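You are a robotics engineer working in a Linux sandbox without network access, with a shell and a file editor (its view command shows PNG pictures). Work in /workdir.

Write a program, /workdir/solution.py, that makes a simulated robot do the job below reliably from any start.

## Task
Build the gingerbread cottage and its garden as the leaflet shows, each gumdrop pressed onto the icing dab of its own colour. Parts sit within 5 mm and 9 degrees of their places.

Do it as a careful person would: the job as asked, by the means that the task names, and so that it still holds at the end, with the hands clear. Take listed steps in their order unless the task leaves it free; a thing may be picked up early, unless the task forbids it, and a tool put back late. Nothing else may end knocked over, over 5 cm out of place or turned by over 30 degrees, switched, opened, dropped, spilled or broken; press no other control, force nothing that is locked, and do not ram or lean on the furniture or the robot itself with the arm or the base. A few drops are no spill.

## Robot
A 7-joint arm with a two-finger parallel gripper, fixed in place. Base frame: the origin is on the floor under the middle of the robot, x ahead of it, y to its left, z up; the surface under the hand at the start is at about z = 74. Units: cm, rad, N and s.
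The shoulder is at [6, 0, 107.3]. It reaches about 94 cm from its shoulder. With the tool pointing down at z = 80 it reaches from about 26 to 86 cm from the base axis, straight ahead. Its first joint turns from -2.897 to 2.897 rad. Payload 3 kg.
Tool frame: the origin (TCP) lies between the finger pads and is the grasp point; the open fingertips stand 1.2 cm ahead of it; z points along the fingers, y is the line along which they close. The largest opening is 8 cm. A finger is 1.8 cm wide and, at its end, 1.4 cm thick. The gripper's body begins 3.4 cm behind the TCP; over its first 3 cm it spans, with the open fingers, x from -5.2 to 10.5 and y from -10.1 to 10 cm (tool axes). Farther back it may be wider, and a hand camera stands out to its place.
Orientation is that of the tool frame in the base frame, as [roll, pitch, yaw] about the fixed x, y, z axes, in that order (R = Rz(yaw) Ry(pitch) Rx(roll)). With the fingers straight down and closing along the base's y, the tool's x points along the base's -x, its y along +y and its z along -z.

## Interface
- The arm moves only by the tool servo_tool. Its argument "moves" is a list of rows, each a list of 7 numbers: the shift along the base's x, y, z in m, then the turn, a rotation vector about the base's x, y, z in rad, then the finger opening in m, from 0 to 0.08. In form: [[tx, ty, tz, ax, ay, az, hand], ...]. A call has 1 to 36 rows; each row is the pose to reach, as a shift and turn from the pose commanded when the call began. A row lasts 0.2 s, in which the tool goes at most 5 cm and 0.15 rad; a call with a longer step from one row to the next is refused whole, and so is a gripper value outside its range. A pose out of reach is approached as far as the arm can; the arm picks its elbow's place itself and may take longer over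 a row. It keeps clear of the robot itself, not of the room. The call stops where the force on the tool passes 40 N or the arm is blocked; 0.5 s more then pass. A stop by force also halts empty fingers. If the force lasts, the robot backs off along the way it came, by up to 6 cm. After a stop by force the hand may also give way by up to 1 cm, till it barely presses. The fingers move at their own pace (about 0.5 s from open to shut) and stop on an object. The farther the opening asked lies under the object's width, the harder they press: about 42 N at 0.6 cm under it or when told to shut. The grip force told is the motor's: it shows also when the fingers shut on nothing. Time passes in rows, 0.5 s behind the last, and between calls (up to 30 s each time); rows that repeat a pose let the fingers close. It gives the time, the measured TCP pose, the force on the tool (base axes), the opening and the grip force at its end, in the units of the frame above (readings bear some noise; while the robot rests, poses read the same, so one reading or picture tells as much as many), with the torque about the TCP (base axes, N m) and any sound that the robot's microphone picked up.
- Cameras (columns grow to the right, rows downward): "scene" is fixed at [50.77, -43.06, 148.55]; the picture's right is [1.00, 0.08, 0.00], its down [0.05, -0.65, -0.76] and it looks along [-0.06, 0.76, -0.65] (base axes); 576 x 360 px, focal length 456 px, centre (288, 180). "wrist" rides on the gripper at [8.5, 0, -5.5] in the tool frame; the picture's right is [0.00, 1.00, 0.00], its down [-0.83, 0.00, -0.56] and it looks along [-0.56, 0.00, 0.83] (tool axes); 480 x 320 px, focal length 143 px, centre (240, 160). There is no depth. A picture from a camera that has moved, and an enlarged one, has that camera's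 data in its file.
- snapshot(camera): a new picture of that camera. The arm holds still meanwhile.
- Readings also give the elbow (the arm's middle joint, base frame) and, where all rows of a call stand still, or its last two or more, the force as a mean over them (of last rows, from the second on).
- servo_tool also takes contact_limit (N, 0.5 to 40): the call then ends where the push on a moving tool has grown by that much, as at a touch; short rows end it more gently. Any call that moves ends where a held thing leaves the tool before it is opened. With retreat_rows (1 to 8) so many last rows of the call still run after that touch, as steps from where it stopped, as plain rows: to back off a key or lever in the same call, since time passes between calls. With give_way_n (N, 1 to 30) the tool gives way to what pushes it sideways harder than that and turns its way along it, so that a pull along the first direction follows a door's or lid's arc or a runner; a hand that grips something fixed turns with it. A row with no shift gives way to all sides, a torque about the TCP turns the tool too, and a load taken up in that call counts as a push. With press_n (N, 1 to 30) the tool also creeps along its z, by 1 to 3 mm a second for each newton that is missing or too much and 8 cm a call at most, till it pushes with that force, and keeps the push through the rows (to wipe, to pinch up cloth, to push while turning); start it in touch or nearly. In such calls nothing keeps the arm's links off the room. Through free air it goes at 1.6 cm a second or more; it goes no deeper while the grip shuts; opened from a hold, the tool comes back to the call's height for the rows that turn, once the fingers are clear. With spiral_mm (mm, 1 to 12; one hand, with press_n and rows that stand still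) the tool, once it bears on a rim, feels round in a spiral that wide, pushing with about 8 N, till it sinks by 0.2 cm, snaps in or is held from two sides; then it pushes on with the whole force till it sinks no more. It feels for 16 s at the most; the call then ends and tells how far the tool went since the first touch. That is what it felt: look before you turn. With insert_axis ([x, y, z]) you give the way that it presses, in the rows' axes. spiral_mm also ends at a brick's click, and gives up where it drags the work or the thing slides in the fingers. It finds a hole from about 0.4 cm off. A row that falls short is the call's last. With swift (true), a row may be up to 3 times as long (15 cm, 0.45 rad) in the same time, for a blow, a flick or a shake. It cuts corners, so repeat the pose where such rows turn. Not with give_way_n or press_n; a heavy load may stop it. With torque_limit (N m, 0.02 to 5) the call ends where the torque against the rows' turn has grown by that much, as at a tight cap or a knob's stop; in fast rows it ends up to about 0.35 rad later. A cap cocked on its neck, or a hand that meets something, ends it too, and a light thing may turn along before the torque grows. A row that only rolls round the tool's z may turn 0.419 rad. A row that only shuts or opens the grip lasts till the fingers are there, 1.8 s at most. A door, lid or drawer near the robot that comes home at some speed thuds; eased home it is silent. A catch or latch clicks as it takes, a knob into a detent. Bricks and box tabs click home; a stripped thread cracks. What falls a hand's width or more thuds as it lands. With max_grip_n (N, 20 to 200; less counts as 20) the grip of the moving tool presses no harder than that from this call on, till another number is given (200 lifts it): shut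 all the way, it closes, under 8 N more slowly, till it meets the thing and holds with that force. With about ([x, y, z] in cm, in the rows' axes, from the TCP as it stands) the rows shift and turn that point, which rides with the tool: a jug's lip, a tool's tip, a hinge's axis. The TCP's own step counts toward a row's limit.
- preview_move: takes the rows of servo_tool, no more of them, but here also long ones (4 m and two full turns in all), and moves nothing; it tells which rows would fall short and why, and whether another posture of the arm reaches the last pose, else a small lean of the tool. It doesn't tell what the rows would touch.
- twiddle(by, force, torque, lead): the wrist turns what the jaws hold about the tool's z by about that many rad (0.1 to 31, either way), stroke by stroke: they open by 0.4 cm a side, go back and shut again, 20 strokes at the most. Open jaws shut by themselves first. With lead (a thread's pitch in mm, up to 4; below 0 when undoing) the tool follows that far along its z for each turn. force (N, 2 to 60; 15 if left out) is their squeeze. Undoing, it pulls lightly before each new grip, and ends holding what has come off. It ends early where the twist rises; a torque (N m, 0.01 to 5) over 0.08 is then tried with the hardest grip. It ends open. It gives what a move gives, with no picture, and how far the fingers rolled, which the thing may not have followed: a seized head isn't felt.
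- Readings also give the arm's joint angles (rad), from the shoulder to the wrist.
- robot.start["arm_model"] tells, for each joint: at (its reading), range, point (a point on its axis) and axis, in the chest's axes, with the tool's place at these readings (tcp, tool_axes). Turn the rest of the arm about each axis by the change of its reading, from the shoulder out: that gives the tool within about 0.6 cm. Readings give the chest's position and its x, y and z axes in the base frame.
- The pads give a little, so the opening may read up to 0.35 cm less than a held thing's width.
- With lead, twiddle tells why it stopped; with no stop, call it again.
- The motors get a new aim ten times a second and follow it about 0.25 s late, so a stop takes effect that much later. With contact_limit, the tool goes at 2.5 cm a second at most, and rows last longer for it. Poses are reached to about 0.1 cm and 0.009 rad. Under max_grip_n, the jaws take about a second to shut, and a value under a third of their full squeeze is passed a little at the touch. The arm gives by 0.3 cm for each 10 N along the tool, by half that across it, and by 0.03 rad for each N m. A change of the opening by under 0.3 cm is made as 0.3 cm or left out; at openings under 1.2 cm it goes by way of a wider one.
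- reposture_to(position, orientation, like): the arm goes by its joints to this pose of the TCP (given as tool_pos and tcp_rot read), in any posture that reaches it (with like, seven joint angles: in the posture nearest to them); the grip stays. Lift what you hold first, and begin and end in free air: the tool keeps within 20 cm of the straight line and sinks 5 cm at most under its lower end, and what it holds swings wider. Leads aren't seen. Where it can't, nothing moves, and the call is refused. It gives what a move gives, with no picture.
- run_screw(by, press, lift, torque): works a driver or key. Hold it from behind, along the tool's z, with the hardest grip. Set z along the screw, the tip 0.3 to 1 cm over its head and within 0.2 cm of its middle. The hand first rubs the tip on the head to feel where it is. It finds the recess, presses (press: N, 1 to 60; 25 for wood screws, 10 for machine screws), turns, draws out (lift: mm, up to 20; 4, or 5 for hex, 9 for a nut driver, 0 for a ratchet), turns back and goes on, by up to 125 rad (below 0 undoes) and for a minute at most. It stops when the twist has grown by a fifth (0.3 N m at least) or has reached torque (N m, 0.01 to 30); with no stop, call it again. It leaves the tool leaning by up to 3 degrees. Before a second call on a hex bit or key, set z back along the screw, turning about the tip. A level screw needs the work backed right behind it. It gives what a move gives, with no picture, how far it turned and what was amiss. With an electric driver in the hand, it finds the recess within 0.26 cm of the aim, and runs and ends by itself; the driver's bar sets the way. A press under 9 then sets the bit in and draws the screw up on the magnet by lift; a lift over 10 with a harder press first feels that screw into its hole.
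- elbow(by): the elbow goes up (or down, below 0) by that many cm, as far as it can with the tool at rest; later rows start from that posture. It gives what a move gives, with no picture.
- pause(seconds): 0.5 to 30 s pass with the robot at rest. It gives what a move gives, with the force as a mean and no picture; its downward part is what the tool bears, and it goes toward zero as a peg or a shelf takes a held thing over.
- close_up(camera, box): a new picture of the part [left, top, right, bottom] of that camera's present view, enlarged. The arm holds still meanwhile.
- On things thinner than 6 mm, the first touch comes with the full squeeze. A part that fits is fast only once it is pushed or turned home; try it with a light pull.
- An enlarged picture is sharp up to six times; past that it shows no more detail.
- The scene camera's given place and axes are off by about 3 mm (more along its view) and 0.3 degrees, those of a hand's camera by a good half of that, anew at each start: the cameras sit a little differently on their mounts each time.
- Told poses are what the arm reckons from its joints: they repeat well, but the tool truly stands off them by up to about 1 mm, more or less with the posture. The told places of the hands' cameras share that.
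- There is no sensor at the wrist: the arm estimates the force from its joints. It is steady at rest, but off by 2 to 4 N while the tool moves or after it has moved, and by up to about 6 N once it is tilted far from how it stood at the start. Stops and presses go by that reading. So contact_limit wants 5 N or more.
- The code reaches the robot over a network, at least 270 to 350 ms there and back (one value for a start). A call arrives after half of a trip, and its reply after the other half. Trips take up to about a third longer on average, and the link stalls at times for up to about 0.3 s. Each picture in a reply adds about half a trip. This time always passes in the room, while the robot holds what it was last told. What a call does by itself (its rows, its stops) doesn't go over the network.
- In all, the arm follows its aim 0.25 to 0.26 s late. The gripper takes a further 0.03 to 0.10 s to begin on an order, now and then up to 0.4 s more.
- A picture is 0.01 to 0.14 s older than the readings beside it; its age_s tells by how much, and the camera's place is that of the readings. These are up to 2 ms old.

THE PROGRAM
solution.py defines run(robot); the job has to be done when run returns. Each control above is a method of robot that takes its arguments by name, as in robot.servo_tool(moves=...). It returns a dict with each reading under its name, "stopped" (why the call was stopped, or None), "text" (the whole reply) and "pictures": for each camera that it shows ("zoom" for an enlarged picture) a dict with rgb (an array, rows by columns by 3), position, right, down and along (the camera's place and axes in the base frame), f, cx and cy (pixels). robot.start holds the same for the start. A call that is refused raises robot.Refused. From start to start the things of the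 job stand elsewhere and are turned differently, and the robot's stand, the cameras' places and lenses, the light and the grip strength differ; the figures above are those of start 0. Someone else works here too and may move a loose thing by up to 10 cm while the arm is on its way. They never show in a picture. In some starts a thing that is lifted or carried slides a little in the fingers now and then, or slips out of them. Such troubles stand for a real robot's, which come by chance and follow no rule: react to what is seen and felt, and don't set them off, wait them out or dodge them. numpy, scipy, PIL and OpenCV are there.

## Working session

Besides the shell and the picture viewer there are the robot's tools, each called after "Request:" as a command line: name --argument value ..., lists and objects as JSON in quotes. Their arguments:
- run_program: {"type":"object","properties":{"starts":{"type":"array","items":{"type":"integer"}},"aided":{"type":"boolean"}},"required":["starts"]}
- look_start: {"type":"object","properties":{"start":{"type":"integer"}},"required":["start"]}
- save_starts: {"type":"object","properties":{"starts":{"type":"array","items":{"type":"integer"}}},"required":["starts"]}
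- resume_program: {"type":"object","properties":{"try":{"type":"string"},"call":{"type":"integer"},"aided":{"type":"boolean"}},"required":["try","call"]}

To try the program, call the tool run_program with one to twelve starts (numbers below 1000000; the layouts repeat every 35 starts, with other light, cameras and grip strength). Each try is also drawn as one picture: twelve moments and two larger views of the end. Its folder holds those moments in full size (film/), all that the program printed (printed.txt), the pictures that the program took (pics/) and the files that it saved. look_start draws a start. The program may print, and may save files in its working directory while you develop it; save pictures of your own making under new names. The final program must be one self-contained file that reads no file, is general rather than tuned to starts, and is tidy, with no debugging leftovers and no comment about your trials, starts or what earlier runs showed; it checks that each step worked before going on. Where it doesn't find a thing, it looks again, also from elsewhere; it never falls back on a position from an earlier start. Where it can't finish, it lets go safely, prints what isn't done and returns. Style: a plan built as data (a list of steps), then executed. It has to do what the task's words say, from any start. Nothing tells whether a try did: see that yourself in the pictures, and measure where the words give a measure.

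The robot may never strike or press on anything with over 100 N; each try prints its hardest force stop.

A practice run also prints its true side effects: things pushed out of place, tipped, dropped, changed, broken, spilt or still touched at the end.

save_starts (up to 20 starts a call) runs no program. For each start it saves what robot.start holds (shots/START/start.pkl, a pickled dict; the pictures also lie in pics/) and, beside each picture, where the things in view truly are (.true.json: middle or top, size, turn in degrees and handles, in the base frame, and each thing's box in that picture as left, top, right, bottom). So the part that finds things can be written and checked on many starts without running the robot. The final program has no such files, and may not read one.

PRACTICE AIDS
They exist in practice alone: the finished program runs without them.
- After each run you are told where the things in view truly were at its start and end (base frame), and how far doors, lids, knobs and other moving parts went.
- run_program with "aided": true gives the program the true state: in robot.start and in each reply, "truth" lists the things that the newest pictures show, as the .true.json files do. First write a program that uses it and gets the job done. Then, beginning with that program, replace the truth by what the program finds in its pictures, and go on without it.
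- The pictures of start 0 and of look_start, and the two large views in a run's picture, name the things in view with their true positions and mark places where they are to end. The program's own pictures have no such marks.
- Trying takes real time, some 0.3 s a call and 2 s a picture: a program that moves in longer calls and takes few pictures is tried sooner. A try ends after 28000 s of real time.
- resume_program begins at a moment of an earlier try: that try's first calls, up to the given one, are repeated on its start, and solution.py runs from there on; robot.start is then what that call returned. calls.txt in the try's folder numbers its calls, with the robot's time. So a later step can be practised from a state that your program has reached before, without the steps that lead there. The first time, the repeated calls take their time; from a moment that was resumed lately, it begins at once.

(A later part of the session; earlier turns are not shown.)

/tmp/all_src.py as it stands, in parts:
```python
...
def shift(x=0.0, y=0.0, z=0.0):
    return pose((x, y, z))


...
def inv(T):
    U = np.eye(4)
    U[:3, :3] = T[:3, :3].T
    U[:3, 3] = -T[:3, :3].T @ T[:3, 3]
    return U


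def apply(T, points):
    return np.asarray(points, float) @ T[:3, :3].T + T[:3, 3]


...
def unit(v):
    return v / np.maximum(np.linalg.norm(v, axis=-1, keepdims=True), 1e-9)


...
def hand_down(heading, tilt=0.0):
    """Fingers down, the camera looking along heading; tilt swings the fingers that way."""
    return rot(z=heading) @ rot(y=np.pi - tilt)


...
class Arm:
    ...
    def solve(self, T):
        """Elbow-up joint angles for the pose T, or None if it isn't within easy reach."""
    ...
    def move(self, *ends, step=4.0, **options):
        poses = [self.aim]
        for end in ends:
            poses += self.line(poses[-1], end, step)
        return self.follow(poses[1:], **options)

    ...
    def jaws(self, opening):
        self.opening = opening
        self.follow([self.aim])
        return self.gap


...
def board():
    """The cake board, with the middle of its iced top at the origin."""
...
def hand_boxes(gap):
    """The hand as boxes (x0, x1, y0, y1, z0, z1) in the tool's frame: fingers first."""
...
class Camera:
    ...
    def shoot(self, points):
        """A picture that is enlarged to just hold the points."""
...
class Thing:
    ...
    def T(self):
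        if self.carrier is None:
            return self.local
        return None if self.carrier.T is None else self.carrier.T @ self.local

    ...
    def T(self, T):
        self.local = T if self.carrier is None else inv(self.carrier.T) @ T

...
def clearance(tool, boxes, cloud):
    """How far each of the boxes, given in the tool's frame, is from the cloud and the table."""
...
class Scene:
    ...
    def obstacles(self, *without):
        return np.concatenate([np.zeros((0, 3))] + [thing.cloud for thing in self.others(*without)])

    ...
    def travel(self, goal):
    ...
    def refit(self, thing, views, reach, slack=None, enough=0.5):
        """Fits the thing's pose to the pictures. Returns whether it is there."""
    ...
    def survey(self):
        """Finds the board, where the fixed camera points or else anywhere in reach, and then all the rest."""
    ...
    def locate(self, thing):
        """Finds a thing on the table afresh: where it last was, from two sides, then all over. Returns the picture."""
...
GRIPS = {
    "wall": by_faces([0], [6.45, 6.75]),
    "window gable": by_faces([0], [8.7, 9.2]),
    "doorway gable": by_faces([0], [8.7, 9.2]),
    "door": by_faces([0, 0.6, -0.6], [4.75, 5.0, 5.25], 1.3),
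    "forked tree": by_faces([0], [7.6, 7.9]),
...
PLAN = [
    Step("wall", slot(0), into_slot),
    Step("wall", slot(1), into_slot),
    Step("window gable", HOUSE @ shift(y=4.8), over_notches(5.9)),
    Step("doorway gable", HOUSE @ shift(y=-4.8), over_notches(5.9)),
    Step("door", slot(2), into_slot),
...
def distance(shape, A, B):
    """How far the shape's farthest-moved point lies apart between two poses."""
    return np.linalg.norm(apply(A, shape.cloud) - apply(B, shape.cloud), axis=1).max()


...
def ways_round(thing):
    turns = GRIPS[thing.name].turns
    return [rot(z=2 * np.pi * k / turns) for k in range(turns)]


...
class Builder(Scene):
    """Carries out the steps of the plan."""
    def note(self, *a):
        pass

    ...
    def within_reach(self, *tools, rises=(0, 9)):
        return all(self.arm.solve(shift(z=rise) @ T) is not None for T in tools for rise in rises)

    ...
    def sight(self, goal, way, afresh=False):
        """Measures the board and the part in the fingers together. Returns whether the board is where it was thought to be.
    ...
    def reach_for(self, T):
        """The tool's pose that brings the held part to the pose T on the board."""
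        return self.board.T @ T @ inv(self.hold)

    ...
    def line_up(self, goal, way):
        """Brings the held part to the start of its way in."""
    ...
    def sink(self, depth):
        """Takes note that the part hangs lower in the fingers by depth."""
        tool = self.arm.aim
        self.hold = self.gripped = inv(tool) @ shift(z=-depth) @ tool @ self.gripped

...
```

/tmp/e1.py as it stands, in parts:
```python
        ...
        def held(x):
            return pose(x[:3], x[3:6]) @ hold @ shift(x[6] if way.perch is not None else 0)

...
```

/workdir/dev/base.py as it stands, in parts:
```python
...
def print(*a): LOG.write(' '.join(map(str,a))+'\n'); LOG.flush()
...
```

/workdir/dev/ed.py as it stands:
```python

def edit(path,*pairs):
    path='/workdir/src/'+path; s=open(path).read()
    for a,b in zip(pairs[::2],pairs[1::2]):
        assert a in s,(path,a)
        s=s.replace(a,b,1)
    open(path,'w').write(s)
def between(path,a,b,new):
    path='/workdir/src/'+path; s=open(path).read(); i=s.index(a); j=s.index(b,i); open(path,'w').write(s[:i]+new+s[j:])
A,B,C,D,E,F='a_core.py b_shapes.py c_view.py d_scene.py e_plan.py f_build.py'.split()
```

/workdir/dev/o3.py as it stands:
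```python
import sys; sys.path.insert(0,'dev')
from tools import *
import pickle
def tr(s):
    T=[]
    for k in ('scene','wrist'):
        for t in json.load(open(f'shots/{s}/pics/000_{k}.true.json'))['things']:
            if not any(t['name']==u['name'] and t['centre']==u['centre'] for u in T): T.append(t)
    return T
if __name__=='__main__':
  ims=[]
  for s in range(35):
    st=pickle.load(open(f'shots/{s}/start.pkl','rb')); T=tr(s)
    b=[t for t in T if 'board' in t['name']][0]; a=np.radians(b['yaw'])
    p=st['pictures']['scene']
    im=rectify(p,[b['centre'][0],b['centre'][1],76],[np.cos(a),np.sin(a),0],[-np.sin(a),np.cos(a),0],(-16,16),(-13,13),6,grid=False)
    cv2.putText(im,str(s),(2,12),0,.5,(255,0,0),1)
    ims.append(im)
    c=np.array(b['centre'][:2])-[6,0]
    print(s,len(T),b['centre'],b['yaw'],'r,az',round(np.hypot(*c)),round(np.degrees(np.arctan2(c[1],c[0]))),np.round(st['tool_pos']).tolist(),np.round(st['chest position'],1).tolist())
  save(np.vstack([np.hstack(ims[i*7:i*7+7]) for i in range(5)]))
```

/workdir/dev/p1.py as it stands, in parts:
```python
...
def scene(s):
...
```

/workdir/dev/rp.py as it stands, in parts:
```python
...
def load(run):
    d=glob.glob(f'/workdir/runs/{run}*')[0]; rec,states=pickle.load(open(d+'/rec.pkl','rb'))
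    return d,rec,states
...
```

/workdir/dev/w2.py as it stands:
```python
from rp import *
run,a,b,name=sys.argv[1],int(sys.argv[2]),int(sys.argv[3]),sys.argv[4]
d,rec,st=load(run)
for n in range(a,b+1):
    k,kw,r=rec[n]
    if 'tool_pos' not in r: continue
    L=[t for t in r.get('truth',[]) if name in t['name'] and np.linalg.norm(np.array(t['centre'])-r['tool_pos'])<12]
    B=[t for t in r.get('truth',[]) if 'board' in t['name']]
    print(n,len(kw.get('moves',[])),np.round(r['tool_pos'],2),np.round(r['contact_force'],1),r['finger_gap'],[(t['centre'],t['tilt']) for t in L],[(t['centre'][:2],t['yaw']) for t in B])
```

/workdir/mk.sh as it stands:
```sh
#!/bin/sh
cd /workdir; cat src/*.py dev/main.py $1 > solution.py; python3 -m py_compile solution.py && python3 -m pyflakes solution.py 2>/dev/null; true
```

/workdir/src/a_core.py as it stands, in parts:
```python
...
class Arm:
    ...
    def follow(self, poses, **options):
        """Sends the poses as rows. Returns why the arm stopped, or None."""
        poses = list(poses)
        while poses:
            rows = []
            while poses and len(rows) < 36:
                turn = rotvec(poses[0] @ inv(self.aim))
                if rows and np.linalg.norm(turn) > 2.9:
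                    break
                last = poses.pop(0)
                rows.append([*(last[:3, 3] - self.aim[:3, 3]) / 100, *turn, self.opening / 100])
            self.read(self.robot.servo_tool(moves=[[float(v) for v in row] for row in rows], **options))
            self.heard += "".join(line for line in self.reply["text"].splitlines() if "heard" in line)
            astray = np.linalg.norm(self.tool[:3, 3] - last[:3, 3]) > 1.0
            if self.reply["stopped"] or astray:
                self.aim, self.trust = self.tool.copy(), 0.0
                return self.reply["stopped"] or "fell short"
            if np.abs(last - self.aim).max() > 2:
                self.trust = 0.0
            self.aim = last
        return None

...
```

View /workdir/pics/m.png

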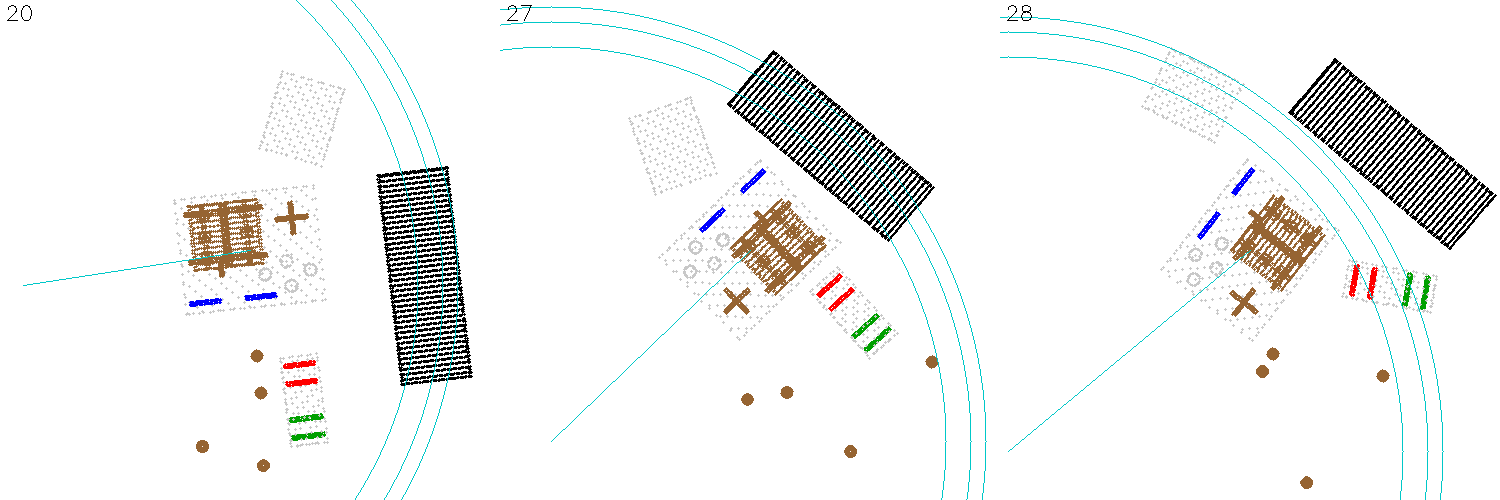

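```bash
cd /workdir/dev; cat > p4.py <<'E'
from p1 import *
s=int(sys.argv[1]); b=scene(s)
for step in PLAN[:10]:
    th=next(t for t in b.things if t.name==step.part and t.carrier is not b.board); th.carrier,th.local,th.placed=b.board,step.goal,True
print(b.arm.limits.T)
for th in [t for t in b.things if t.name=='fence']:
  for step in PLAN[10:12]:
    bx=hand_boxes(1.5); cl=b.obstacles(th); rows=[]
    for c,G in GRIPS['fence'].holds:
        for t1 in ways_round(th):
            c1=min(clearance(shift(z=z)@th.T@t1@G,bx,cl)[8:].min() for z in (0,3))
            if c1<-.5: continue
            for t2 in ways_round(th):
                goal=b.board.T@step.goal@t2; way=step.way(th.shape,goal); tools=[P@G for P in (way.entry,*way.descent)]
                c2=min(clearance(T,bx,cl)[8:].min() for T in tools)
                if c2>-.5: rows.append((min(c1,c2,1)-.02*c,c1,c2,G,th.T@t1@G,tools))
    rows.sort(key=lambda r:-r[0]); k=0; print('fence',th.local[1,3],'to',step.goal[0,3]); miss=[0,0]
    for _,c1,c2,G,T1,tools in rows:
        r1=b.within_reach(T1); r2=r1 and b.within_reach(tools[0],tools[-1]); miss[0]+=not r1; miss[1]+=r1 and not r2
        if r1 and r2:
            print(f'  {c1:.2f} {c2:.2f}',apply(G,[0,0,.3]),f'tilt {G[2,0]:.2f} {G[0,0]:.0f} skipped',miss); k+=1
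            if k==2: break
    if len(sys.argv)<3: break
E
python3 p4.py 20 & python3 p4.py 27 x > /tmp/o27; wait; cat /tmp/o27; python3 -c "
from o3 import tr
for t in tr(28):
    if 'tree' in t['name'] or 'door' in t['name']: print(t['name'],t['centre'],t['yaw'])"
```

```text
[[-2.862 -1.728 -2.862  0.105 -2.862 -0.576 -3.648]
 [ 2.862  1.728  2.862  3.037  2.862  3.124  2.077]]
fence 3.6 to -10.0
  3.00 -0.22 [2.2 0.  3.9] tilt -0.15 -1 skipped [135, 315]
  2.85 -0.22 [2.2 0.  3.9] tilt 0.15 1 skipped [137, 315]
fence 7.2 to -10.0
  3.00 -0.22 [2.2 0.  3.9] tilt -0.15 -1 skipped [149, 305]
  3.00 -0.22 [2.2 0.  3.9] tilt -0.15 -1 skipped [149, 305]
[[-2.862 -1.728 -2.862  0.105 -2.862 -0.576 -3.648]
 [ 2.862  1.728  2.862  3.037  2.862  3.124  2.077]]
fence 3.6 to -10.0
  -0.08 1.08 [-2.2  0.   3.3] tilt 0.43 1 skipped [0, 0]
  -0.10 0.95 [-2.2   0.    3.65] tilt 0.43 1 skipped [0, 0]
fence 3.6 to 1.2
  -0.08 1.27 [-2.2  0.   3.3] tilt 0.43 1 skipped [16, 13]
  -0.08 1.27 [-2.2  0.   3.3] tilt -0.43 -1 skipped [16, 13]
fence 7.2 to -10.0
  -0.35 0.95 [-2.2   0.    3.65] tilt 0.43 1 skipped [0, 0]
  -0.40 0.93 [-2.2  0.   3.9] tilt 0.43 1 skipped [0, 0]
fence 7.2 to 1.2
  -0.35 1.15 [-2.2   0.    3.65] tilt -0.43 -1 skipped [0, 17]
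  -0.35 1.15 [-2.2   0.    3.65] tilt 0.43 1 skipped [0, 18]Traceback (most recent call last):
  File "<string>", line 3, in <module>
    for t in tr(28):
             ~~^^^^
  File "/workdir/dev/o3.py", line 7, in tr
    for t in json.load(open(f'shots/{s}/pics/000_{k}.true.json'))['things']:
                       ~~~~^^^^^^^^^^^^^^^^^^^^^^^^^^^^^^^^^^^^^
FileNotFoundError: [Errno 2] No such file or directory: 'shots/28/pics/000_scene.true.json'
```

```bash
cd /workdir/dev; cat > e_tmp.py <<'E'
from ed import *
between(F,"    def line_up(","    def sink(",'''    def line_up(self, goal, way):
        """Brings the held part to the start of its way in."""
        for _ in range(3):
            tool = self.reach_for(way.entry)
            self.arm.move(shift(z=0.6) @ tool, step=1.5)
            self.arm.move(tool, step=0.3)
            self.sight(goal, way)
            T = inv(self.board.T) @ self.arm.aim @ self.hold
            self.note("entry", (inv(way.entry) @ T)[:3, 3], distance(self.held.shape, T, way.entry))
            if distance(self.held.shape, T, way.entry) < 0.2:
                return

''')
E
python3 e_tmp.py; cd ..; ./mk.sh; python3 - <<'E'
import json
for k in ('scene',):
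  for t in json.load(open('/workdir/shots/28/pics/000_scene.true.json'))['things']:
    print(t['name'],t['centre'],t['yaw'])
E
awk '$1>=340 && $1<=352' runs/042_start118/log.txt | cut -c1-200
```

```text
iced cake board [54.3, 40.3, 75.1] -128.0
gingerbread side wall [44.6, 70.4, 78.2] 64.0
doorway gable [37.8, 73.7, 79.7] 64.0
gingerbread roof panel [32.0, 56.5, 75.0] 43.0
gingerbread fence [75.2, 34.3, 76.9] 80.0
gingerbread side wall [48.0, 68.7, 78.2] 64.0
window gable [41.2, 72.0, 79.7] 64.0
gingerbread roof panel [17.3, 68.6, 75.0] -42.0
gingerbread fence [78.7, 33.6, 76.9] 80.0
forked tree half [89.4, 31.7, 78.8] 80.0
pointed tree half [85.8, 32.4, 79.1] 80.0
red gingerbread door [82.3, 33.0, 77.3] 80.0
wafer roll [75.8, 6.8, 74.7] -8.0
red gumdrop [56.8, 16.0, 75.0] -138.0
yellow gumdrop [58.9, 19.5, 75.0] -62.0
green gumdrop [80.9, 15.1, 75.0] 5.0
341 refit board 0.606 [0.076 0.013 -0.008] [-0.0 0.0 0.0]
341 examine 1.0 [-0.003 0.083 -0.005] [-0.003 -0.011 -0.004]
341 inspect 0.087 0.012
346 press 0.45 0.3 [-0.6 -2.5 7.6] 0.204
347 press 0.45 0.45 [-1.0 -4.0 10.3] 0.214
348 press 0.45 0.6 [-1.3 -3.2 11.5] 0.204
349 press 0.45 0.75 [-2.3 -5.0 15.5] 0.204
350 press 0.45 0.9 [-2.7 -5.3 17.0] 0.194
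351 SOUND heard: snap
351 STOP stopped in row 9: the force on the tool passed its limit at 48 N (the readings are from after the st [1.3, 0.4, -0.9]
351 press 0.45 1.05 [1.3 0.4 -0.9] 0.064
352 === STEP yellow gumdrop clock 735.6
```

View /workdir/shots/28/pics/000_scene.png

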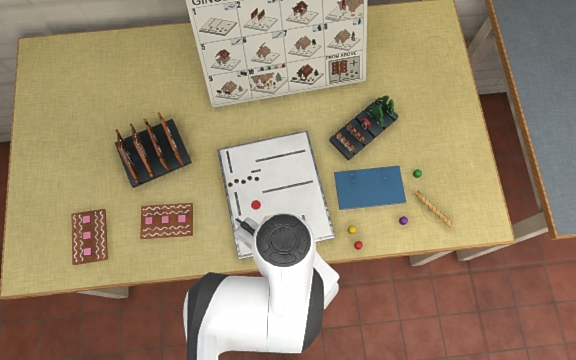

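```bash
cd /workdir/dev; cat > e_tmp.py <<'E'
from ed import *
edit(A,"astray = np.linalg.norm(self.tool[:3, 3] - last[:3, 3]) > 1.0","astray = np.linalg.norm(self.tool[:3, 3] - last[:3, 3]) > 1.0 + 0.08 * np.linalg.norm(self.force)")
E
python3 e_tmp.py; cat > x_rack.py <<'E'

def _run(robot):
    b=Builder(robot); b.survey(); arm=b.arm
    rack=next(t for t in b.things if t.name=='small rack'); b.locate(rack)
    tool=[rack.T@shift(0,7.2,2.2)@hand_down(h) for h in (np.pi/2,-np.pi/2)]
    tool=next(T for T in tool if arm.solve(T) is not None)
    arm.jaws(8.0); b.travel(shift(z=5)@tool); v=b.camera.shoot(rack.cloud); T0=rack.T; b.refit(rack,[v],.4); tool=rack.T@inv(T0)@tool
    print(arm.move(shift(z=3)@tool,tool,step=.6,contact_limit=8)); print(arm.jaws(7.2),arm.grip_force); p0=arm.tool[:3,3].copy()
    u=-unit(np.r_[tool[:2,3]-arm.shoulder[:2],0])
    for k in range(1,5):
        print(arm.move(shift(*u*.3*k)@tool,step=.1,contact_limit=15),np.round(arm.tool[:3,3]-p0,2),arm.force)
    arm.jaws(8.0); arm.move(shift(z=6)@arm.aim); T0=rack.T; b.locate(rack); print(np.round((rack.T-T0)[:3,3],2))
E
cd ..; ./mk.sh dev/x_rack.py
```

```text
(no output)
```

Request:
run_program --starts '[63]'

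```text
start 63: the program ran to its end; ended at 73 s after 32 calls; force stops 0; side effects: none; picture: runs/044_start63/film.png
truly, at the start (base frame, cm): iced cake board middle [54.3, 40.3, 75.1], turned -128.0 degrees; gingerbread side wall middle [44.6, 70.4, 78.2], turned 64.0 degrees; doorway gable middle [37.8, 73.7, 79.7], turned 64.0 degrees; gingerbread roof panel middle [32.0, 56.5, 75.0], turned 43.0 degrees; gingerbread fence middle [75.2, 34.3, 76.9], turned 80.0 degrees; gingerbread side wall middle [48.0, 68.7, 78.2], turned 64.0 degrees; window gable middle [41.2, 72.0, 79.7], turned 64.0 degrees; gingerbread roof panel middle [17.3, 68.6, 75.0], turned -42.0 degrees; gingerbread fence middle [78.7, 33.6, 76.9], turned 80.0 degrees; forked tree half middle [89.4, 31.7, 78.8], turned 80.0 degrees; pointed tree half middle [85.8, 32.4, 79.1], turned 80.0 degrees; red gingerbread door middle [82.3, 33.0, 77.3], turned 80.0 degrees; wafer roll middle [75.8, 6.8, 74.7], turned -8.0 degrees; red gumdrop middle [56.8, 16.0, 75.0], turned -138.0 degrees; yellow gumdrop middle [58.9, 19.5, 75.0], turned -62.0 degrees; green gumdrop middle [80.9, 15.1, 75.0], turned 5.0 degrees
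truly, at the end (base frame, cm): iced cake board middle [54.3, 40.3, 75.1], turned -128.0 degrees; gingerbread side wall middle [44.6, 70.4, 78.2], turned 64.0 degrees; doorway gable middle [37.8, 73.7, 79.7], turned 64.0 degrees; gingerbread roof panel middle [32.0, 56.5, 75.0], turned 43.0 degrees; gingerbread fence middle [74.2, 33.7, 76.9], turned 80.0 degrees; gingerbread side wall middle [48.0, 68.7, 78.2], turned 64.0 degrees; window gable middle [41.2, 72.0, 79.7], turned 64.0 degrees; gingerbread roof panel middle [17.3, 68.6, 75.0], turned -42.0 degrees; gingerbread fence middle [77.7, 33.1, 76.9], turned 80.0 degrees; forked tree half middle [88.3, 31.2, 78.8], turned 80.0 degrees; pointed tree half middle [85.2, 31.8, 79.1], turned 80.0 degrees; red gingerbread door middle [81.2, 32.5, 77.3], turned 80.0 degrees; wafer roll middle [75.8, 6.8, 74.7], turned -8.0 degrees; red gumdrop middle [56.8, 16.0, 75.0], turned -138.0 degrees; yellow gumdrop middle [58.9, 19.5, 75.0], turned -62.0 degrees; green gumdrop middle [80.9, 15.1, 75.0], turned 5.0 degrees
None
7.47 18.6
None [-0.26 -0.08 -0.03] [-0.6 -0.2  0. ]
None [-0.53 -0.24 -0.02] [-1.3 -0.3  1.6]
None [-0.77 -0.36 -0.01] [-1.3 -1.2  0.8]
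None [-1.06 -0.51 -0.03] [-0.5 -1.7  0.4]
[-1.03 -0.51 -0.  ]
```

```bash
cd /workdir; ./mk.sh
```

```text
(no output)
```

Request:
run_program --starts '[123,124,125,126,127,132,154,156]' --aided true

```text
start 123: the program ran to its end; ended at 350 s after 163 calls; force stops 0; side effects: gb gable0 broken; picture: runs/045_start123/film.png
truly, at the start (base frame, cm): iced cake board middle [51.9, 50.2, 75.1], turned -44.0 degrees; gingerbread side wall middle [32.8, 71.2, 78.2], turned 33.0 degrees; doorway gable middle [28.6, 77.6, 79.7], turned 33.0 degrees; gingerbread roof panel middle [17.2, 63.6, 75.0], turned -42.0 degrees; gingerbread fence middle [70.6, 37.9, 76.9], turned 49.0 degrees; gingerbread side wall middle [34.9, 68.0, 78.2], turned 33.0 degrees; window gable middle [30.7, 74.4, 79.7], turned 33.0 degrees; gingerbread roof panel middle [10.6, 77.3, 75.0], turned -4.0 degrees; gingerbread fence middle [73.3, 35.5, 76.9], turned 49.0 degrees; forked tree half middle [81.5, 28.4, 78.8], turned 49.0 degrees; pointed tree half middle [78.7, 30.8, 79.1], turned 49.0 degrees; red gingerbread door middle [76.0, 33.1, 77.3], turned 49.0 degrees; wafer roll middle [78.1, 12.8, 74.7], turned 151.0 degrees; red gumdrop middle [42.8, 35.6, 75.0], turned 127.0 degrees; yellow gumdrop middle [59.5, 18.9, 75.0], turned -75.0 degrees; green gumdrop middle [63.1, 14.6, 75.0], turned 62.0 degrees
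truly, at the end (base frame, cm): iced cake board middle [51.9, 50.2, 75.1], turned -44.0 degrees; gingerbread side wall middle [54.1, 52.9, 78.4], turned -134.0 degrees; doorway gable middle [293.8, -1728.8, -5995.1], turned 33.0 degrees; gingerbread roof panel middle [17.2, 63.6, 75.0], turned -42.0 degrees; gingerbread fence middle [70.6, 37.9, 76.9], turned 49.0 degrees; gingerbread side wall middle [48.2, 58.9, 78.5], turned 46.0 degrees; window gable middle [54.5, 59.3, 80.9], turned -45.0 degrees; gingerbread roof panel middle [10.6, 77.3, 75.0], turned -4.0 degrees; gingerbread fence middle [73.3, 35.5, 76.9], turned 49.0 degrees; forked tree half middle [81.5, 28.4, 78.8], turned 49.0 degrees; pointed tree half middle [78.7, 30.8, 79.1], turned 49.0 degrees; red gingerbread door middle [76.0, 33.1, 77.3], turned 49.0 degrees; wafer roll middle [78.1, 12.8, 74.7], turned 151.0 degrees; red gumdrop middle [42.8, 35.6, 75.0], turned 127.0 degrees; yellow gumdrop middle [59.5, 18.9, 75.0], turned -75.0 degrees; green gumdrop middle [63.1, 14.6, 75.0], turned 62.0 degrees
Stopped because the doorway gable isn't where it should be. Not done: doorway gable, door, roof, roof, wafer, forked tree, pointed tree, fence, fence, red gumdrop, yellow gumdrop, green gumdrop, purple gumdrop.

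start 124: the program ran to its end; ended at 40 s after 16 calls; force stops 0; side effects: none; picture: runs/045_start124/film.png
truly, at the start (base frame, cm): iced cake board middle [39.3, 48.5, 75.1], turned 136.0 degrees; gingerbread side wall middle [18.9, 66.4, 78.2], turned 63.0 degrees; doorway gable middle [12.2, 69.8, 79.7], turned 63.0 degrees; gingerbread roof panel middle [12.6, 45.1, 75.0], turned -141.0 degrees; gingerbread fence middle [65.1, 39.9, 76.9], turned 17.0 degrees; gingerbread side wall middle [22.3, 64.7, 78.2], turned 63.0 degrees; window gable middle [15.6, 68.1, 79.7], turned 63.0 degrees; gingerbread roof panel middle [-5.7, 71.0, 75.0], turned 92.0 degrees; gingerbread fence middle [66.2, 36.5, 76.9], turned 17.0 degrees; forked tree half middle [69.4, 26.2, 78.8], turned 17.0 degrees; pointed tree half middle [68.3, 29.6, 79.1], turned 17.0 degrees; red gingerbread door middle [67.3, 33.0, 77.3], turned 17.0 degrees; wafer roll middle [37.0, 22.4, 74.7], turned 144.0 degrees; red gumdrop middle [38.0, 13.8, 75.0], turned 7.0 degrees; yellow gumdrop middle [33.1, 33.1, 75.0], turned -24.0 degrees; green gumdrop middle [43.5, 13.2, 75.0], turned 123.0 degrees
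truly, at the end (base frame, cm): iced cake board middle [39.3, 48.5, 75.1], turned 136.0 degrees; gingerbread side wall middle [18.9, 66.4, 78.2], turned 63.0 degrees; doorway gable middle [12.2, 69.8, 79.7], turned 63.0 degrees; gingerbread roof panel middle [12.6, 45.1, 75.0], turned -141.0 degrees; gingerbread fence middle [65.1, 39.9, 76.9], turned 17.0 degrees; gingerbread side wall middle [22.3, 64.7, 78.2], turned 63.0 degrees; window gable middle [15.6, 68.1, 79.7], turned 63.0 degrees; gingerbread roof panel middle [-5.7, 71.0, 75.0], turned 92.0 degrees; gingerbread fence middle [66.2, 36.5, 76.9], turned 17.0 degrees; forked tree half middle [69.4, 26.2, 78.8], turned 17.0 degrees; pointed tree half middle [68.3, 29.6, 79.1], turned 17.0 degrees; red gingerbread door middle [67.3, 33.0, 77.3], turned 17.0 degrees; wafer roll middle [37.0, 22.4, 74.7], turned 144.0 degrees; red gumdrop middle [38.0, 13.8, 75.0], turned 7.0 degrees; yellow gumdrop middle [33.1, 33.1, 75.0], turned -24.0 degrees; green gumdrop middle [43.5, 13.2, 75.0], turned 123.0 degrees
Stopped because the cake board isn't in sight. Not done: wall, wall, window gable, doorway gable, door, roof, roof, wafer, forked tree, pointed tree, fence, fence, red gumdrop, yellow gumdrop, green gumdrop, purple gumdrop.

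start 125: the program ran to its end; ended at 865 s after 418 calls; force stops 0; side effects: gb roof1 broken; picture: runs/045_start125/film.png
truly, at the start (base frame, cm): iced cake board middle [51.3, 7.1, 75.1], turned 6.0 degrees; gingerbread side wall middle [61.2, 31.6, 78.2], turned -15.0 degrees; doorway gable middle [63.2, 38.9, 79.7], turned -15.0 degrees; gingerbread roof panel middle [43.2, 33.9, 75.0], turned 60.0 degrees; gingerbread fence middle [61.3, -15.8, 76.9], turned 7.0 degrees; gingerbread side wall middle [60.2, 27.9, 78.2], turned -15.0 degrees; window gable middle [62.2, 35.2, 79.7], turned -15.0 degrees; gingerbread roof panel middle [44.4, 53.5, 75.0], turned -65.0 degrees; gingerbread fence middle [61.7, -19.4, 76.9], turned 7.0 degrees; forked tree half middle [62.9, -30.1, 78.8], turned 7.0 degrees; pointed tree half middle [62.5, -26.5, 79.1], turned 7.0 degrees; red gingerbread door middle [62.1, -23.0, 77.3], turned 7.0 degrees; wafer roll middle [39.0, -15.4, 74.7], turned 160.0 degrees; red gumdrop middle [52.7, -14.0, 75.2], turned -43.0 degrees; yellow gumdrop middle [41.8, -32.2, 75.0], turned 91.0 degrees; green gumdrop middle [53.5, -21.5, 75.5], turned 174.0 degrees
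truly, at the end (base frame, cm): iced cake board middle [51.4, 7.2, 75.1], turned 6.0 degrees; gingerbread side wall middle [50.7, 10.6, 78.4], turned -84.0 degrees; doorway gable middle [47.1, 5.4, 80.9], turned -174.0 degrees; gingerbread roof panel middle [50.6, 10.6, 83.9], turned -174.0 degrees; gingerbread fence middle [53.5, -2.2, 77.1], turned -174.0 degrees; gingerbread side wall middle [42.4, 9.8, 78.5], turned -84.0 degrees; window gable middle [46.1, 14.9, 80.9], turned 6.0 degrees; gingerbread roof panel middle [-1530.6, -1425.1, -5999.2], turned 6.0 degrees; gingerbread fence middle [42.4, -3.3, 77.1], turned -174.0 degrees; forked tree half middle [59.7, 13.5, 79.0], turned -174.0 degrees; pointed tree half middle [59.8, 13.5, 80.3], turned 96.0 degrees; red gingerbread door middle [45.6, 3.2, 77.5], turned 96.0 degrees; wafer roll middle [41.8, 10.3, 82.9], turned -90.0 degrees; red gumdrop middle [54.4, 2.2, 77.2], turned 126.0 degrees; yellow gumdrop middle [58.6, 4.9, 77.2], turned -83.0 degrees; green gumdrop middle [59.6, -0.1, 77.2], turned -105.0 degrees

start 126: the program ran to its end; ended at 858 s after 421 calls; force stops 0; side effects: none; picture: runs/045_start126/film.png
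truly, at the start (base frame, cm): iced cake board middle [54.6, 42.7, 75.1], turned -49.0 degrees; gingerbread side wall middle [40.7, 66.6, 78.2], turned 37.0 degrees; doorway gable middle [36.1, 72.6, 79.7], turned 37.0 degrees; gingerbread roof panel middle [28.5, 51.8, 75.0], turned -36.0 degrees; gingerbread fence middle [78.2, 33.3, 76.9], turned 33.0 degrees; gingerbread side wall middle [43.0, 63.6, 78.2], turned 37.0 degrees; window gable middle [38.4, 69.6, 79.7], turned 37.0 degrees; gingerbread roof panel middle [9.3, 67.2, 75.0], turned 99.0 degrees; gingerbread fence middle [80.1, 30.3, 76.9], turned 33.0 degrees; forked tree half middle [86.0, 21.2, 78.8], turned 33.0 degrees; pointed tree half middle [84.0, 24.2, 79.1], turned 33.0 degrees; red gingerbread door middle [82.1, 27.3, 77.3], turned 33.0 degrees; wafer roll middle [71.3, 0.2, 74.7], turned 0.0 degrees; red gumdrop middle [67.7, 15.0, 75.3], turned -131.0 degrees; yellow gumdrop middle [41.1, 31.9, 75.0], turned -5.0 degrees; green gumdrop middle [60.1, 19.2, 75.0], turned 58.0 degrees
truly, at the end (base frame, cm): iced cake board middle [54.6, 42.7, 75.1], turned -49.0 degrees; gingerbread side wall middle [57.1, 45.3, 78.4], turned -139.0 degrees; doorway gable middle [50.8, 45.3, 80.9], turned -49.0 degrees; gingerbread roof panel middle [56.9, 45.3, 83.9], turned -48.0 degrees; gingerbread fence middle [48.3, 35.6, 77.1], turned 131.0 degrees; gingerbread side wall middle [51.6, 51.6, 78.4], turned 41.0 degrees; window gable middle [58.0, 51.7, 80.9], turned -49.0 degrees; gingerbread roof panel middle [51.5, 51.4, 83.9], turned -48.0 degrees; gingerbread fence middle [40.8, 44.1, 77.1], turned -49.0 degrees; forked tree half middle [64.7, 39.6, 79.0], turned 131.0 degrees; pointed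 tree half middle [64.6, 39.6, 80.3], turned -138.0 degrees; red gingerbread door middle [48.1, 45.1, 77.5], turned 41.0 degrees; wafer roll middle [54.1, 48.2, 86.6], turned 132.0 degrees; red gumdrop middle [52.4, 37.4, 77.2], turned 26.0 degrees; yellow gumdrop middle [57.0, 35.5, 77.2], turned -8.0 degrees; green gumdrop middle [53.5, 31.8, 77.2], turned 85.0 degrees

start 127: the program ran to its end; ended at 701 s after 328 calls; force stops 0; side effects: none; picture: runs/045_start127/film.png
truly, at the start (base frame, cm): iced cake board middle [48.2, 36.4, 75.1], turned 54.0 degrees; gingerbread side wall middle [35.0, 61.7, 78.2], turned 41.0 degrees; doorway gable middle [30.0, 67.4, 79.7], turned 41.0 degrees; gingerbread roof panel middle [23.7, 44.9, 75.0], turned -71.0 degrees; gingerbread fence middle [68.4, 28.3, 76.9], turned 38.0 degrees; gingerbread side wall middle [37.5, 58.8, 78.2], turned 41.0 degrees; window gable middle [32.5, 64.5, 79.7], turned 41.0 degrees; gingerbread roof panel middle [13.8, 70.3, 75.0], turned -114.0 degrees; gingerbread fence middle [70.6, 25.5, 76.9], turned 38.0 degrees; forked tree half middle [77.3, 17.0, 78.8], turned 38.0 degrees; pointed tree half middle [75.1, 19.8, 79.1], turned 38.0 degrees; red gingerbread door middle [72.8, 22.6, 77.3], turned 38.0 degrees; wafer roll middle [62.8, 1.0, 74.7], turned 66.0 degrees; red gumdrop middle [79.3, 8.1, 75.0], turned 76.0 degrees; yellow gumdrop middle [64.1, 13.4, 75.5], turned 104.0 degrees; green gumdrop middle [58.2, 12.1, 75.2], turned -70.0 degrees
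truly, at the end (base frame, cm): iced cake board middle [48.2, 36.4, 75.1], turned 54.0 degrees; gingerbread side wall middle [45.2, 38.2, 78.4], turned -36.0 degrees; doorway gable middle [46.6, 32.0, 80.9], turned 54.0 degrees; gingerbread roof panel middle [40.4, 31.4, 83.9], turned -126.0 degrees; gingerbread fence middle [68.3, 28.3, 76.9], turned 38.0 degrees; gingerbread side wall middle [40.2, 31.4, 78.4], turned -36.0 degrees; gingerbread roof panel middle [45.1, 38.0, 83.9], turned 54.0 degrees; gingerbread fence middle [70.6, 25.5, 76.9], turned 38.0 degrees; forked tree half middle [79.7, 13.7, 75.6], turned 39.0 degrees; pointed tree half middle [75.1, 19.8, 79.1], turned 38.0 degrees; red gingerbread door middle [47.4, 29.4, 77.5], turned -36.0 degrees; wafer roll middle [42.8, 34.7, 86.6], turned 54.0 degrees; red gumdrop middle [79.3, 8.1, 75.0], turned 76.0 degrees; yellow gumdrop middle [64.1, 13.4, 75.5], turned 104.0 degrees; green gumdrop middle [58.2, 12.1, 75.2], turned -70.0 degrees; purple gumdrop middle [81.9, 27.7, 75.0], turned -93.0 degrees
Stopped because the forked tree isn't where it should be. Not done: forked tree, pointed tree, fence, fence, red gumdrop, yellow gumdrop, green gumdrop, purple gumdrop.

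start 132: the program ran to its end; ended at 148 s after 67 calls; force stops 0; side effects: none; picture: runs/045_start132/film.png
truly, at the start (base frame, cm): iced cake board middle [45.8, 38.3, 75.1], turned -136.0 degrees; gingerbread side wall middle [31.0, 57.3, 78.2], turned 19.0 degrees; doorway gable middle [28.5, 64.5, 79.7], turned 19.0 degrees; gingerbread roof panel middle [20.5, 41.7, 75.0], turned 45.0 degrees; gingerbread fence middle [61.7, 31.1, 76.9], turned 42.0 degrees; gingerbread side wall middle [32.3, 53.7, 78.2], turned 19.0 degrees; window gable middle [29.8, 60.9, 79.7], turned 19.0 degrees; gingerbread roof panel middle [4.7, 50.5, 75.0], turned 55.0 degrees; gingerbread fence middle [64.1, 28.5, 76.9], turned 42.0 degrees; forked tree half middle [71.4, 20.4, 78.8], turned 42.0 degrees; pointed tree half middle [69.0, 23.1, 79.1], turned 42.0 degrees; red gingerbread door middle [66.5, 25.8, 77.3], turned 42.0 degrees; wafer roll middle [65.3, 9.0, 75.2], turned 135.0 degrees; red gumdrop middle [53.2, 9.8, 75.0], turned -15.0 degrees; yellow gumdrop middle [45.3, 8.4, 75.0], turned -62.0 degrees; green gumdrop middle [82.2, 15.9, 75.0], turned 156.0 degrees
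truly, at the end (base frame, cm): iced cake board middle [45.8, 38.3, 75.1], turned -136.0 degrees; gingerbread side wall middle [31.0, 57.3, 78.2], turned 19.0 degrees; doorway gable middle [28.5, 64.5, 79.7], turned 19.0 degrees; gingerbread roof panel middle [20.5, 41.7, 75.0], turned 45.0 degrees; gingerbread fence middle [61.7, 31.1, 76.9], turned 42.0 degrees; gingerbread side wall middle [48.8, 46.4, 79.5], turned -28.0 degrees; window gable middle [29.8, 60.9, 79.7], turned 19.0 degrees; gingerbread roof panel middle [4.7, 50.5, 75.0], turned 55.0 degrees; gingerbread fence middle [64.1, 28.5, 76.9], turned 42.0 degrees; forked tree half middle [71.4, 20.4, 78.8], turned 42.0 degrees; pointed tree half middle [69.0, 23.1, 79.1], turned 42.0 degrees; red gingerbread door middle [66.5, 25.8, 77.3], turned 42.0 degrees; wafer roll middle [65.3, 9.0, 75.2], turned 135.0 degrees; red gumdrop middle [53.2, 9.8, 75.0], turned -15.0 degrees; yellow gumdrop middle [45.3, 8.4, 75.0], turned -62.0 degrees; green gumdrop middle [82.2, 15.9, 75.0], turned 156.0 degrees
Stopped because the wall isn't where it should be. Not done: wall, wall, window gable, doorway gable, door, roof, roof, wafer, forked tree, pointed tree, fence, fence, red gumdrop, yellow gumdrop, green gumdrop, purple gumdrop.

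start 154: the program ran to its end; ended at 851 s after 421 calls; force stops 0; side effects: none; picture: runs/045_start154/film.png
truly, at the start (base frame, cm): iced cake board middle [48.5, 56.1, 75.1], turned -44.0 degrees; gingerbread side wall middle [27.0, 74.1, 78.2], turned 43.0 degrees; doorway gable middle [21.9, 79.6, 79.7], turned 43.0 degrees; gingerbread roof panel middle [18.0, 60.7, 75.0], turned 55.0 degrees; gingerbread fence middle [64.7, 45.5, 76.9], turned 48.0 degrees; gingerbread side wall middle [29.6, 71.3, 78.2], turned 43.0 degrees; window gable middle [24.4, 76.9, 79.7], turned 43.0 degrees; gingerbread roof panel middle [3.1, 83.0, 75.0], turned -175.0 degrees; gingerbread fence middle [67.4, 43.1, 76.9], turned 48.0 degrees; forked tree half middle [75.4, 35.8, 78.8], turned 48.0 degrees; pointed tree half middle [72.7, 38.2, 79.1], turned 48.0 degrees; red gingerbread door middle [70.0, 40.7, 77.3], turned 48.0 degrees; wafer roll middle [52.3, 25.6, 74.7], turned -132.0 degrees; red gumdrop middle [26.7, 45.8, 75.0], turned 164.0 degrees; yellow gumdrop middle [59.2, 29.4, 75.5], turned -166.0 degrees; green gumdrop middle [61.3, 37.4, 75.5], turned -114.0 degrees
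truly, at the end (base frame, cm): iced cake board middle [48.6, 56.3, 75.1], turned -44.0 degrees; gingerbread side wall middle [50.8, 58.9, 78.4], turned 46.0 degrees; doorway gable middle [44.5, 58.4, 80.9], turned -45.0 degrees; gingerbread roof panel middle [50.7, 59.0, 83.9], turned 136.0 degrees; gingerbread fence middle [42.8, 48.7, 77.1], turned 136.0 degrees; gingerbread side wall middle [44.8, 64.8, 78.4], turned 46.0 degrees; window gable middle [51.2, 65.3, 80.9], turned 135.0 degrees; gingerbread roof panel middle [44.9, 64.6, 83.9], turned 136.0 degrees; gingerbread fence middle [34.8, 56.5, 77.1], turned -45.0 degrees; forked tree half middle [58.9, 53.9, 79.0], turned -45.0 degrees; pointed tree half middle [58.8, 53.9, 80.3], turned -135.0 degrees; red gingerbread door middle [41.8, 58.1, 77.5], turned 45.0 degrees; wafer roll middle [47.9, 61.9, 86.6], turned 136.0 degrees; red gumdrop middle [46.7, 50.8, 77.2], turned 16.0 degrees; yellow gumdrop middle [51.5, 49.2, 77.2], turned 119.0 degrees; green gumdrop middle [48.3, 45.3, 77.2], turned -8.0 degrees

start 156: the program ran to its end; ended at 937 s after 447 calls; force stops 0; side effects: none; picture: runs/045_start156/film.png
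truly, at the start (base frame, cm): iced cake board middle [34.5, 39.3, 75.1], turned -131.0 degrees; gingerbread side wall middle [18.6, 64.7, 78.2], turned 34.0 degrees; doorway gable middle [14.3, 71.0, 79.7], turned 34.0 degrees; gingerbread roof panel middle [7.5, 51.3, 75.0], turned -13.0 degrees; gingerbread fence middle [59.9, 30.8, 76.9], turned 59.0 degrees; gingerbread side wall middle [20.8, 61.6, 78.2], turned 34.0 degrees; window gable middle [16.5, 67.9, 79.7], turned 34.0 degrees; gingerbread roof panel middle [-4.2, 67.1, 75.0], turned -131.0 degrees; gingerbread fence middle [63.0, 28.9, 76.9], turned 59.0 degrees; forked tree half middle [72.3, 23.3, 78.8], turned 59.0 degrees; pointed tree half middle [69.2, 25.2, 79.1], turned 59.0 degrees; red gingerbread door middle [66.1, 27.1, 77.3], turned 59.0 degrees; wafer roll middle [58.6, 19.4, 75.2], turned -127.0 degrees; red gumdrop middle [52.8, 33.5, 75.0], turned -118.0 degrees; yellow gumdrop middle [56.5, 15.0, 75.5], turned 128.0 degrees; green gumdrop middle [41.2, 15.2, 75.0], turned -112.0 degrees
truly, at the end (base frame, cm): iced cake board middle [34.5, 39.3, 75.1], turned -131.0 degrees; doorway gable middle [36.4, 43.5, 80.9], turned 49.0 degrees; gingerbread roof panel middle [37.4, 37.4, 83.9], turned -131.0 degrees; gingerbread fence middle [26.5, 44.7, 77.1], turned 49.0 degrees; gingerbread roof panel middle [42.7, 43.5, 83.9], turned 49.0 degrees; gingerbread fence middle [33.9, 53.1, 77.1], turned -131.0 degrees; forked tree half middle [32.7, 28.9, 79.0], turned 49.0 degrees; pointed tree half middle [32.7, 29.0, 80.3], turned -41.0 degrees; red gingerbread door middle [36.0, 46.1, 77.5], turned -41.0 degrees; wafer roll middle [40.0, 40.4, 86.6], turned -131.0 degrees; red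 gumdrop middle [28.9, 40.8, 77.2], turned 96.0 degrees; yellow gumdrop middle [27.6, 36.0, 77.2], turned 87.0 degrees; green gumdrop middle [23.5, 38.9, 77.2], turned -169.0 degrees; purple gumdrop middle [22.9, 34.0, 77.2], turned -16.0 degrees; wide slotted block middle [17.6, 66.2, 75.0], turned -56.0 degrees
```

```bash
cd /workdir; python3 dev/sum.py 045
```

```text
045_start123: |18 wal es |46 wal es |74 win ees |98 doo <107  heard: crash>es<121 doorway gable isn't where it should be><129 doorway gable isn't where it should be><137 doorway gable isn't where it should be><145 doorway gable isn't where it should be><153 doorway gable isn't where it should be><161 doorway gable isn't where it should be> END 163
   PRINTED: Stopped because the doorway gable isn't where it should be. Not done: doorway gable, door, roof, roof, wafer, forked tree, pointed tree, fence, fence, red gumdrop, yellow gumdrop, green gumdrop, purple gumdrop.
045_start124: END 16
   PRINTED: Stopped because the cake board isn't in sight. Not done: wall, wall, window gable, doorway gable, door, roof, roof, wafer, forked tree, pointed tree, fence, fence, red gumdrop, yellow gumdrop, green gumdrop, purple gumdrop.
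045_start125: |17 wal es |45 wal es |72 win es |92 doo es |113 doo es |142 roo es |163 roo es |182 waf es |201 for es |229 poi es |249 fen e<273  heard: crash>s |277 fen es |306 red es.36! |333 yel es! |361 gre es! |388 pur es! END 418
045_start126: |18 wal es |47 wal es |75 win es |95 doo es |115 doo es |143 roo <148 roof has been moved>es |168 roo es |187 waf es(0.36 r0.01) |207 for es |234 poi es |255 fen es |283 fen es |311 red es! |338 yel es! |366 gre es! |393 pur es! END 421
045_start127: |17 wal Gg0.85es |45 wal es |72 win es |92 doo es |112 doo eS.41<136 door doesn't go into its place>eS.63<167 door doesn't go into its place>es |201 roo es |223 roo es |242 waf es |261 for eS.53<286 forked tree doesn't go into its place><298 forked tree isn't where it should be><305 forked tree isn't where it should be><312 forked tree isn't where it should be><319 forked tree isn't where it should be><326 forked tree isn't where it should be> END 328
   PRINTED: Stopped because the forked tree isn't where it should be. Not done: forked tree, pointed tree, fence, fence, red gumdrop, yellow gumdrop, green gumdrop, purple gumdrop.
045_start132: |17 wal <28 STOP  the held thing left the tool; t><28 arm was stopped on its way (stopped in row 13: held thing left><37 wall isn't where it should be><44 wall isn't where it should be><51 wall isn't where it should be><58 wall isn't where it should be><65 wall isn't where it should be> END 67
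   PRINTED: Stopped because the wall isn't where it should be. Not done: wall, wall, window gable, doorway gable, door, roof, roof, wafer, forked tree, pointed tree, fence, fence, red gumdrop, yellow gumdrop, green gumdrop, purple gumdrop.
045_start154: |17 wal es |44 wal es |72 win es |93 doo es |113 doo es |141 roo es |160 roo ~0.3ees |182 waf es |204 for es |232 poi es |253 fen es |280 fen es |307 red es! |337 yel es! |366 gre es! |393 pur es! END 421
045_start156: |17 wal es |45 wal es |73 win eS.21<91 window gable doesn't go into its place>es |120 doo es |140 doo es |169 roo es |188 roo es |209 waf es |228 for es |255 poi es |275 fen es |303 fen es |331 red es! |360 yel es! |389 gre es! |418 pur es! END 447
```

```bash
cd /workdir; L(){ awk -v a=$2 -v b=$3 '$1>=a && $1<=b' runs/045_start$1/log.txt | sed 's/0\.\([0-9]\)/.\1/g' | cut -c1-150; echo; }; L 123 98 108; L 124 0 20; L 132 17 30; L 156 73 91; cd dev; python3 w2.py 045_start123 102 108 doorway; python3 w2.py 045_start132 22 30 wall
```

```text
98 refit board 1.0 [.048 .117 .028] [.0 -.0 .002]
98 examine .993 [-.02 -.038 -.041] [-.006 .002 -.004]
98 inspect .044 .007
98 === STEP doorway gable clock 19.8
100 spot big rack .82 [.25 .0 .001]
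100 refit big rack .914 [-.113 .013 .001] [.0 .0 -.012]
100 choose doorway gable .045 [-.045 .0 8.997] .149 .989
104 refit doorway gable .957 [-.05 .0 -.0] [.004 .0 .0]
107 SOUND heard: crash
107 gripped .65 24.0

16 END clock 4.2

17 leaflet .555 [57.199 53.27 74.0] [202.89 209.004 209.184] [-.035 -.126 -.353]
17 refit leaflet .962 [-.101 .329 .025] [-.0 .0 .001]
17 survey big rack .615 [3.588 59.093 74.0]
17 survey small rack .643 [66.813 25.55 74.0]
17 survey roof .649 [2.733 41.611 74.0]
17 survey roof .606 [4.899 5.444 74.0]
17 survey wafer .558 [65.635 8.764 74.0]
17 survey red gumdrop .692 [53.363 9.55 74.0]
17 survey yellow gumdrop .765 [45.521 8.303 74.0]
17 survey green gumdrop .72 [82.363 15.65 74.0]
17 survey purple gumdrop .691 [36.321 16.603 74.0]
17 === STEP wall clock 36.7
19 spot big rack .733 [.0 -.25 .0]
19 refit big rack .826 [-.039 .114 -.002] [-.0 .0 -.012]
19 choose wall .342 [.0 -.0 7.05] -.0 1.0
23 refit wall .992 [.045 .132 -.009] [.009 -.001 -.003]
26 gripped .58 4.5
28 STOP stopped in row 13: the held thing left the tool; the commanded pose is now the measured one [-.3, -.2, .0]
28 trouble the arm was stopped on its way (stopped in row 13: the held thing left the tool; the commanded pose is now the measured one)

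73 refit board .867 [-.085 -.028 .001] [-.0 .0 .001]
73 examine .973 [.095 .083 .052] [-.008 -.003 -.003]
73 inspect .15 .009
73 === STEP window gable clock 148.1
75 spot big rack .792 [.0 .0 -.0]
75 refit big rack .77 [.048 .095 .002] [-.0 .0 .005]
75 choose window gable .0 [.0 -.0 9.0] -.0 1.0
79 refit window gable .985 [-.033 .07 .002] [-.001 .0 .001]
82 gripped .61 5.2
86 refit board .959 [.114 .065 -.021] [.0 -.0 -.002]
86 site .708 [-.014 .052 .007 -.0]
86 sight True .0 1.0 [.042 -.015 -.057] [.003 .001 .003 .001]
89 site .691 [-.032 -.016 .013 -.001]
89 sight True .0 1.0 [.05 -.001 -.064] [.005 .002 .004 .001]
89 entry [.021 .057 -.015] .068
90 STOP stopped in row 18: the force on the tool changed by as much as was asked; the commanded pose now lie [.4, .6, -.8]
90 stage STOP 1.21 -.3 [.105 -.052 -1.21]
91 trouble the window gable doesn't go into its place

102 1 [31.38 72.16 98.43] [ 1.7 -0.2 -0.8] 1.5 [] [([51.9, 50.2], -44.0)]
103 29 [28.6  77.68 87.36] [ 0.8 -0.7 -1.2] 1.5 [([28.6, 77.6, 79.7], 0)] [([51.9, 50.2], -44.0)]
105 2 [28.63 77.54 85.78] [ 2.   1.6 -0.4] 1.5 [([28.6, 77.6, 79.7], 0)] [([51.9, 50.2], -44.0)]
106 5 [28.61 77.54 83.79] [ 0.3 -0.3 -0.8] 1.5 [([28.6, 77.6, 79.7], 0)] [([51.9, 50.2], -44.0)]
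107 1 [28.6  77.55 83.75] [ 0.2  0.7 -1.6] 0.65 [] [([51.9, 50.2], -44.0)]
108 4 [28.6  77.53 87.25] [ 1.3  0.8 -1.9] 0.65 [] [([51.9, 50.2], -44.0)]
22 31 [32.36 53.67 85.41] [ 0.7  0.  -0.5] 1.49 [([31.0, 57.3, 78.2], 0), ([32.3, 53.7, 78.2], 0)] [([45.8, 38.3], -136.0)]
24 2 [32.35 53.72 83.85] [0.3 1.2 0.9] 1.49 [([31.0, 57.3, 78.2], 0), ([32.3, 53.7, 78.2], 0)] [([45.8, 38.3], -136.0)]
25 5 [32.43 53.8  81.77] [-0.8  0.2  0.6] 1.49 [([31.0, 57.3, 78.2], 0), ([32.3, 53.7, 78.2], 0)] [([45.8, 38.3], -136.0)]
26 1 [32.43 53.79 81.79] [-0.1  0.4  0.6] 0.58 [([31.0, 57.3, 78.2], 0), ([32.3, 53.7, 78.3], 0)] [([45.8, 38.3], -136.0)]
27 4 [32.41 53.74 85.38] [ 0.   0.6 -2.5] 0.58 [([31.0, 57.3, 78.2], 0), ([32.2, 53.7, 81.8], 0)] [([45.8, 38.3], -136.0)]
28 15 [51.95 43.84 87.3 ] [-0.3 -0.2  0. ] 0.41 [([48.7, 46.3, 79.5], 2)] [([45.8, 38.3], -136.0)]
29 2 [51.94 43.82 89.3 ] [-0.6  0.6 -2.4] 0.41 [([48.7, 46.4, 79.5], 1)] [([45.8, 38.3], -136.0)]
30 1 [51.95 43.83 89.29] [-0.5  0.6 -2.2] 1.49 [([48.7, 46.4, 79.5], 1)] [([45.8, 38.3], -136.0)]
```

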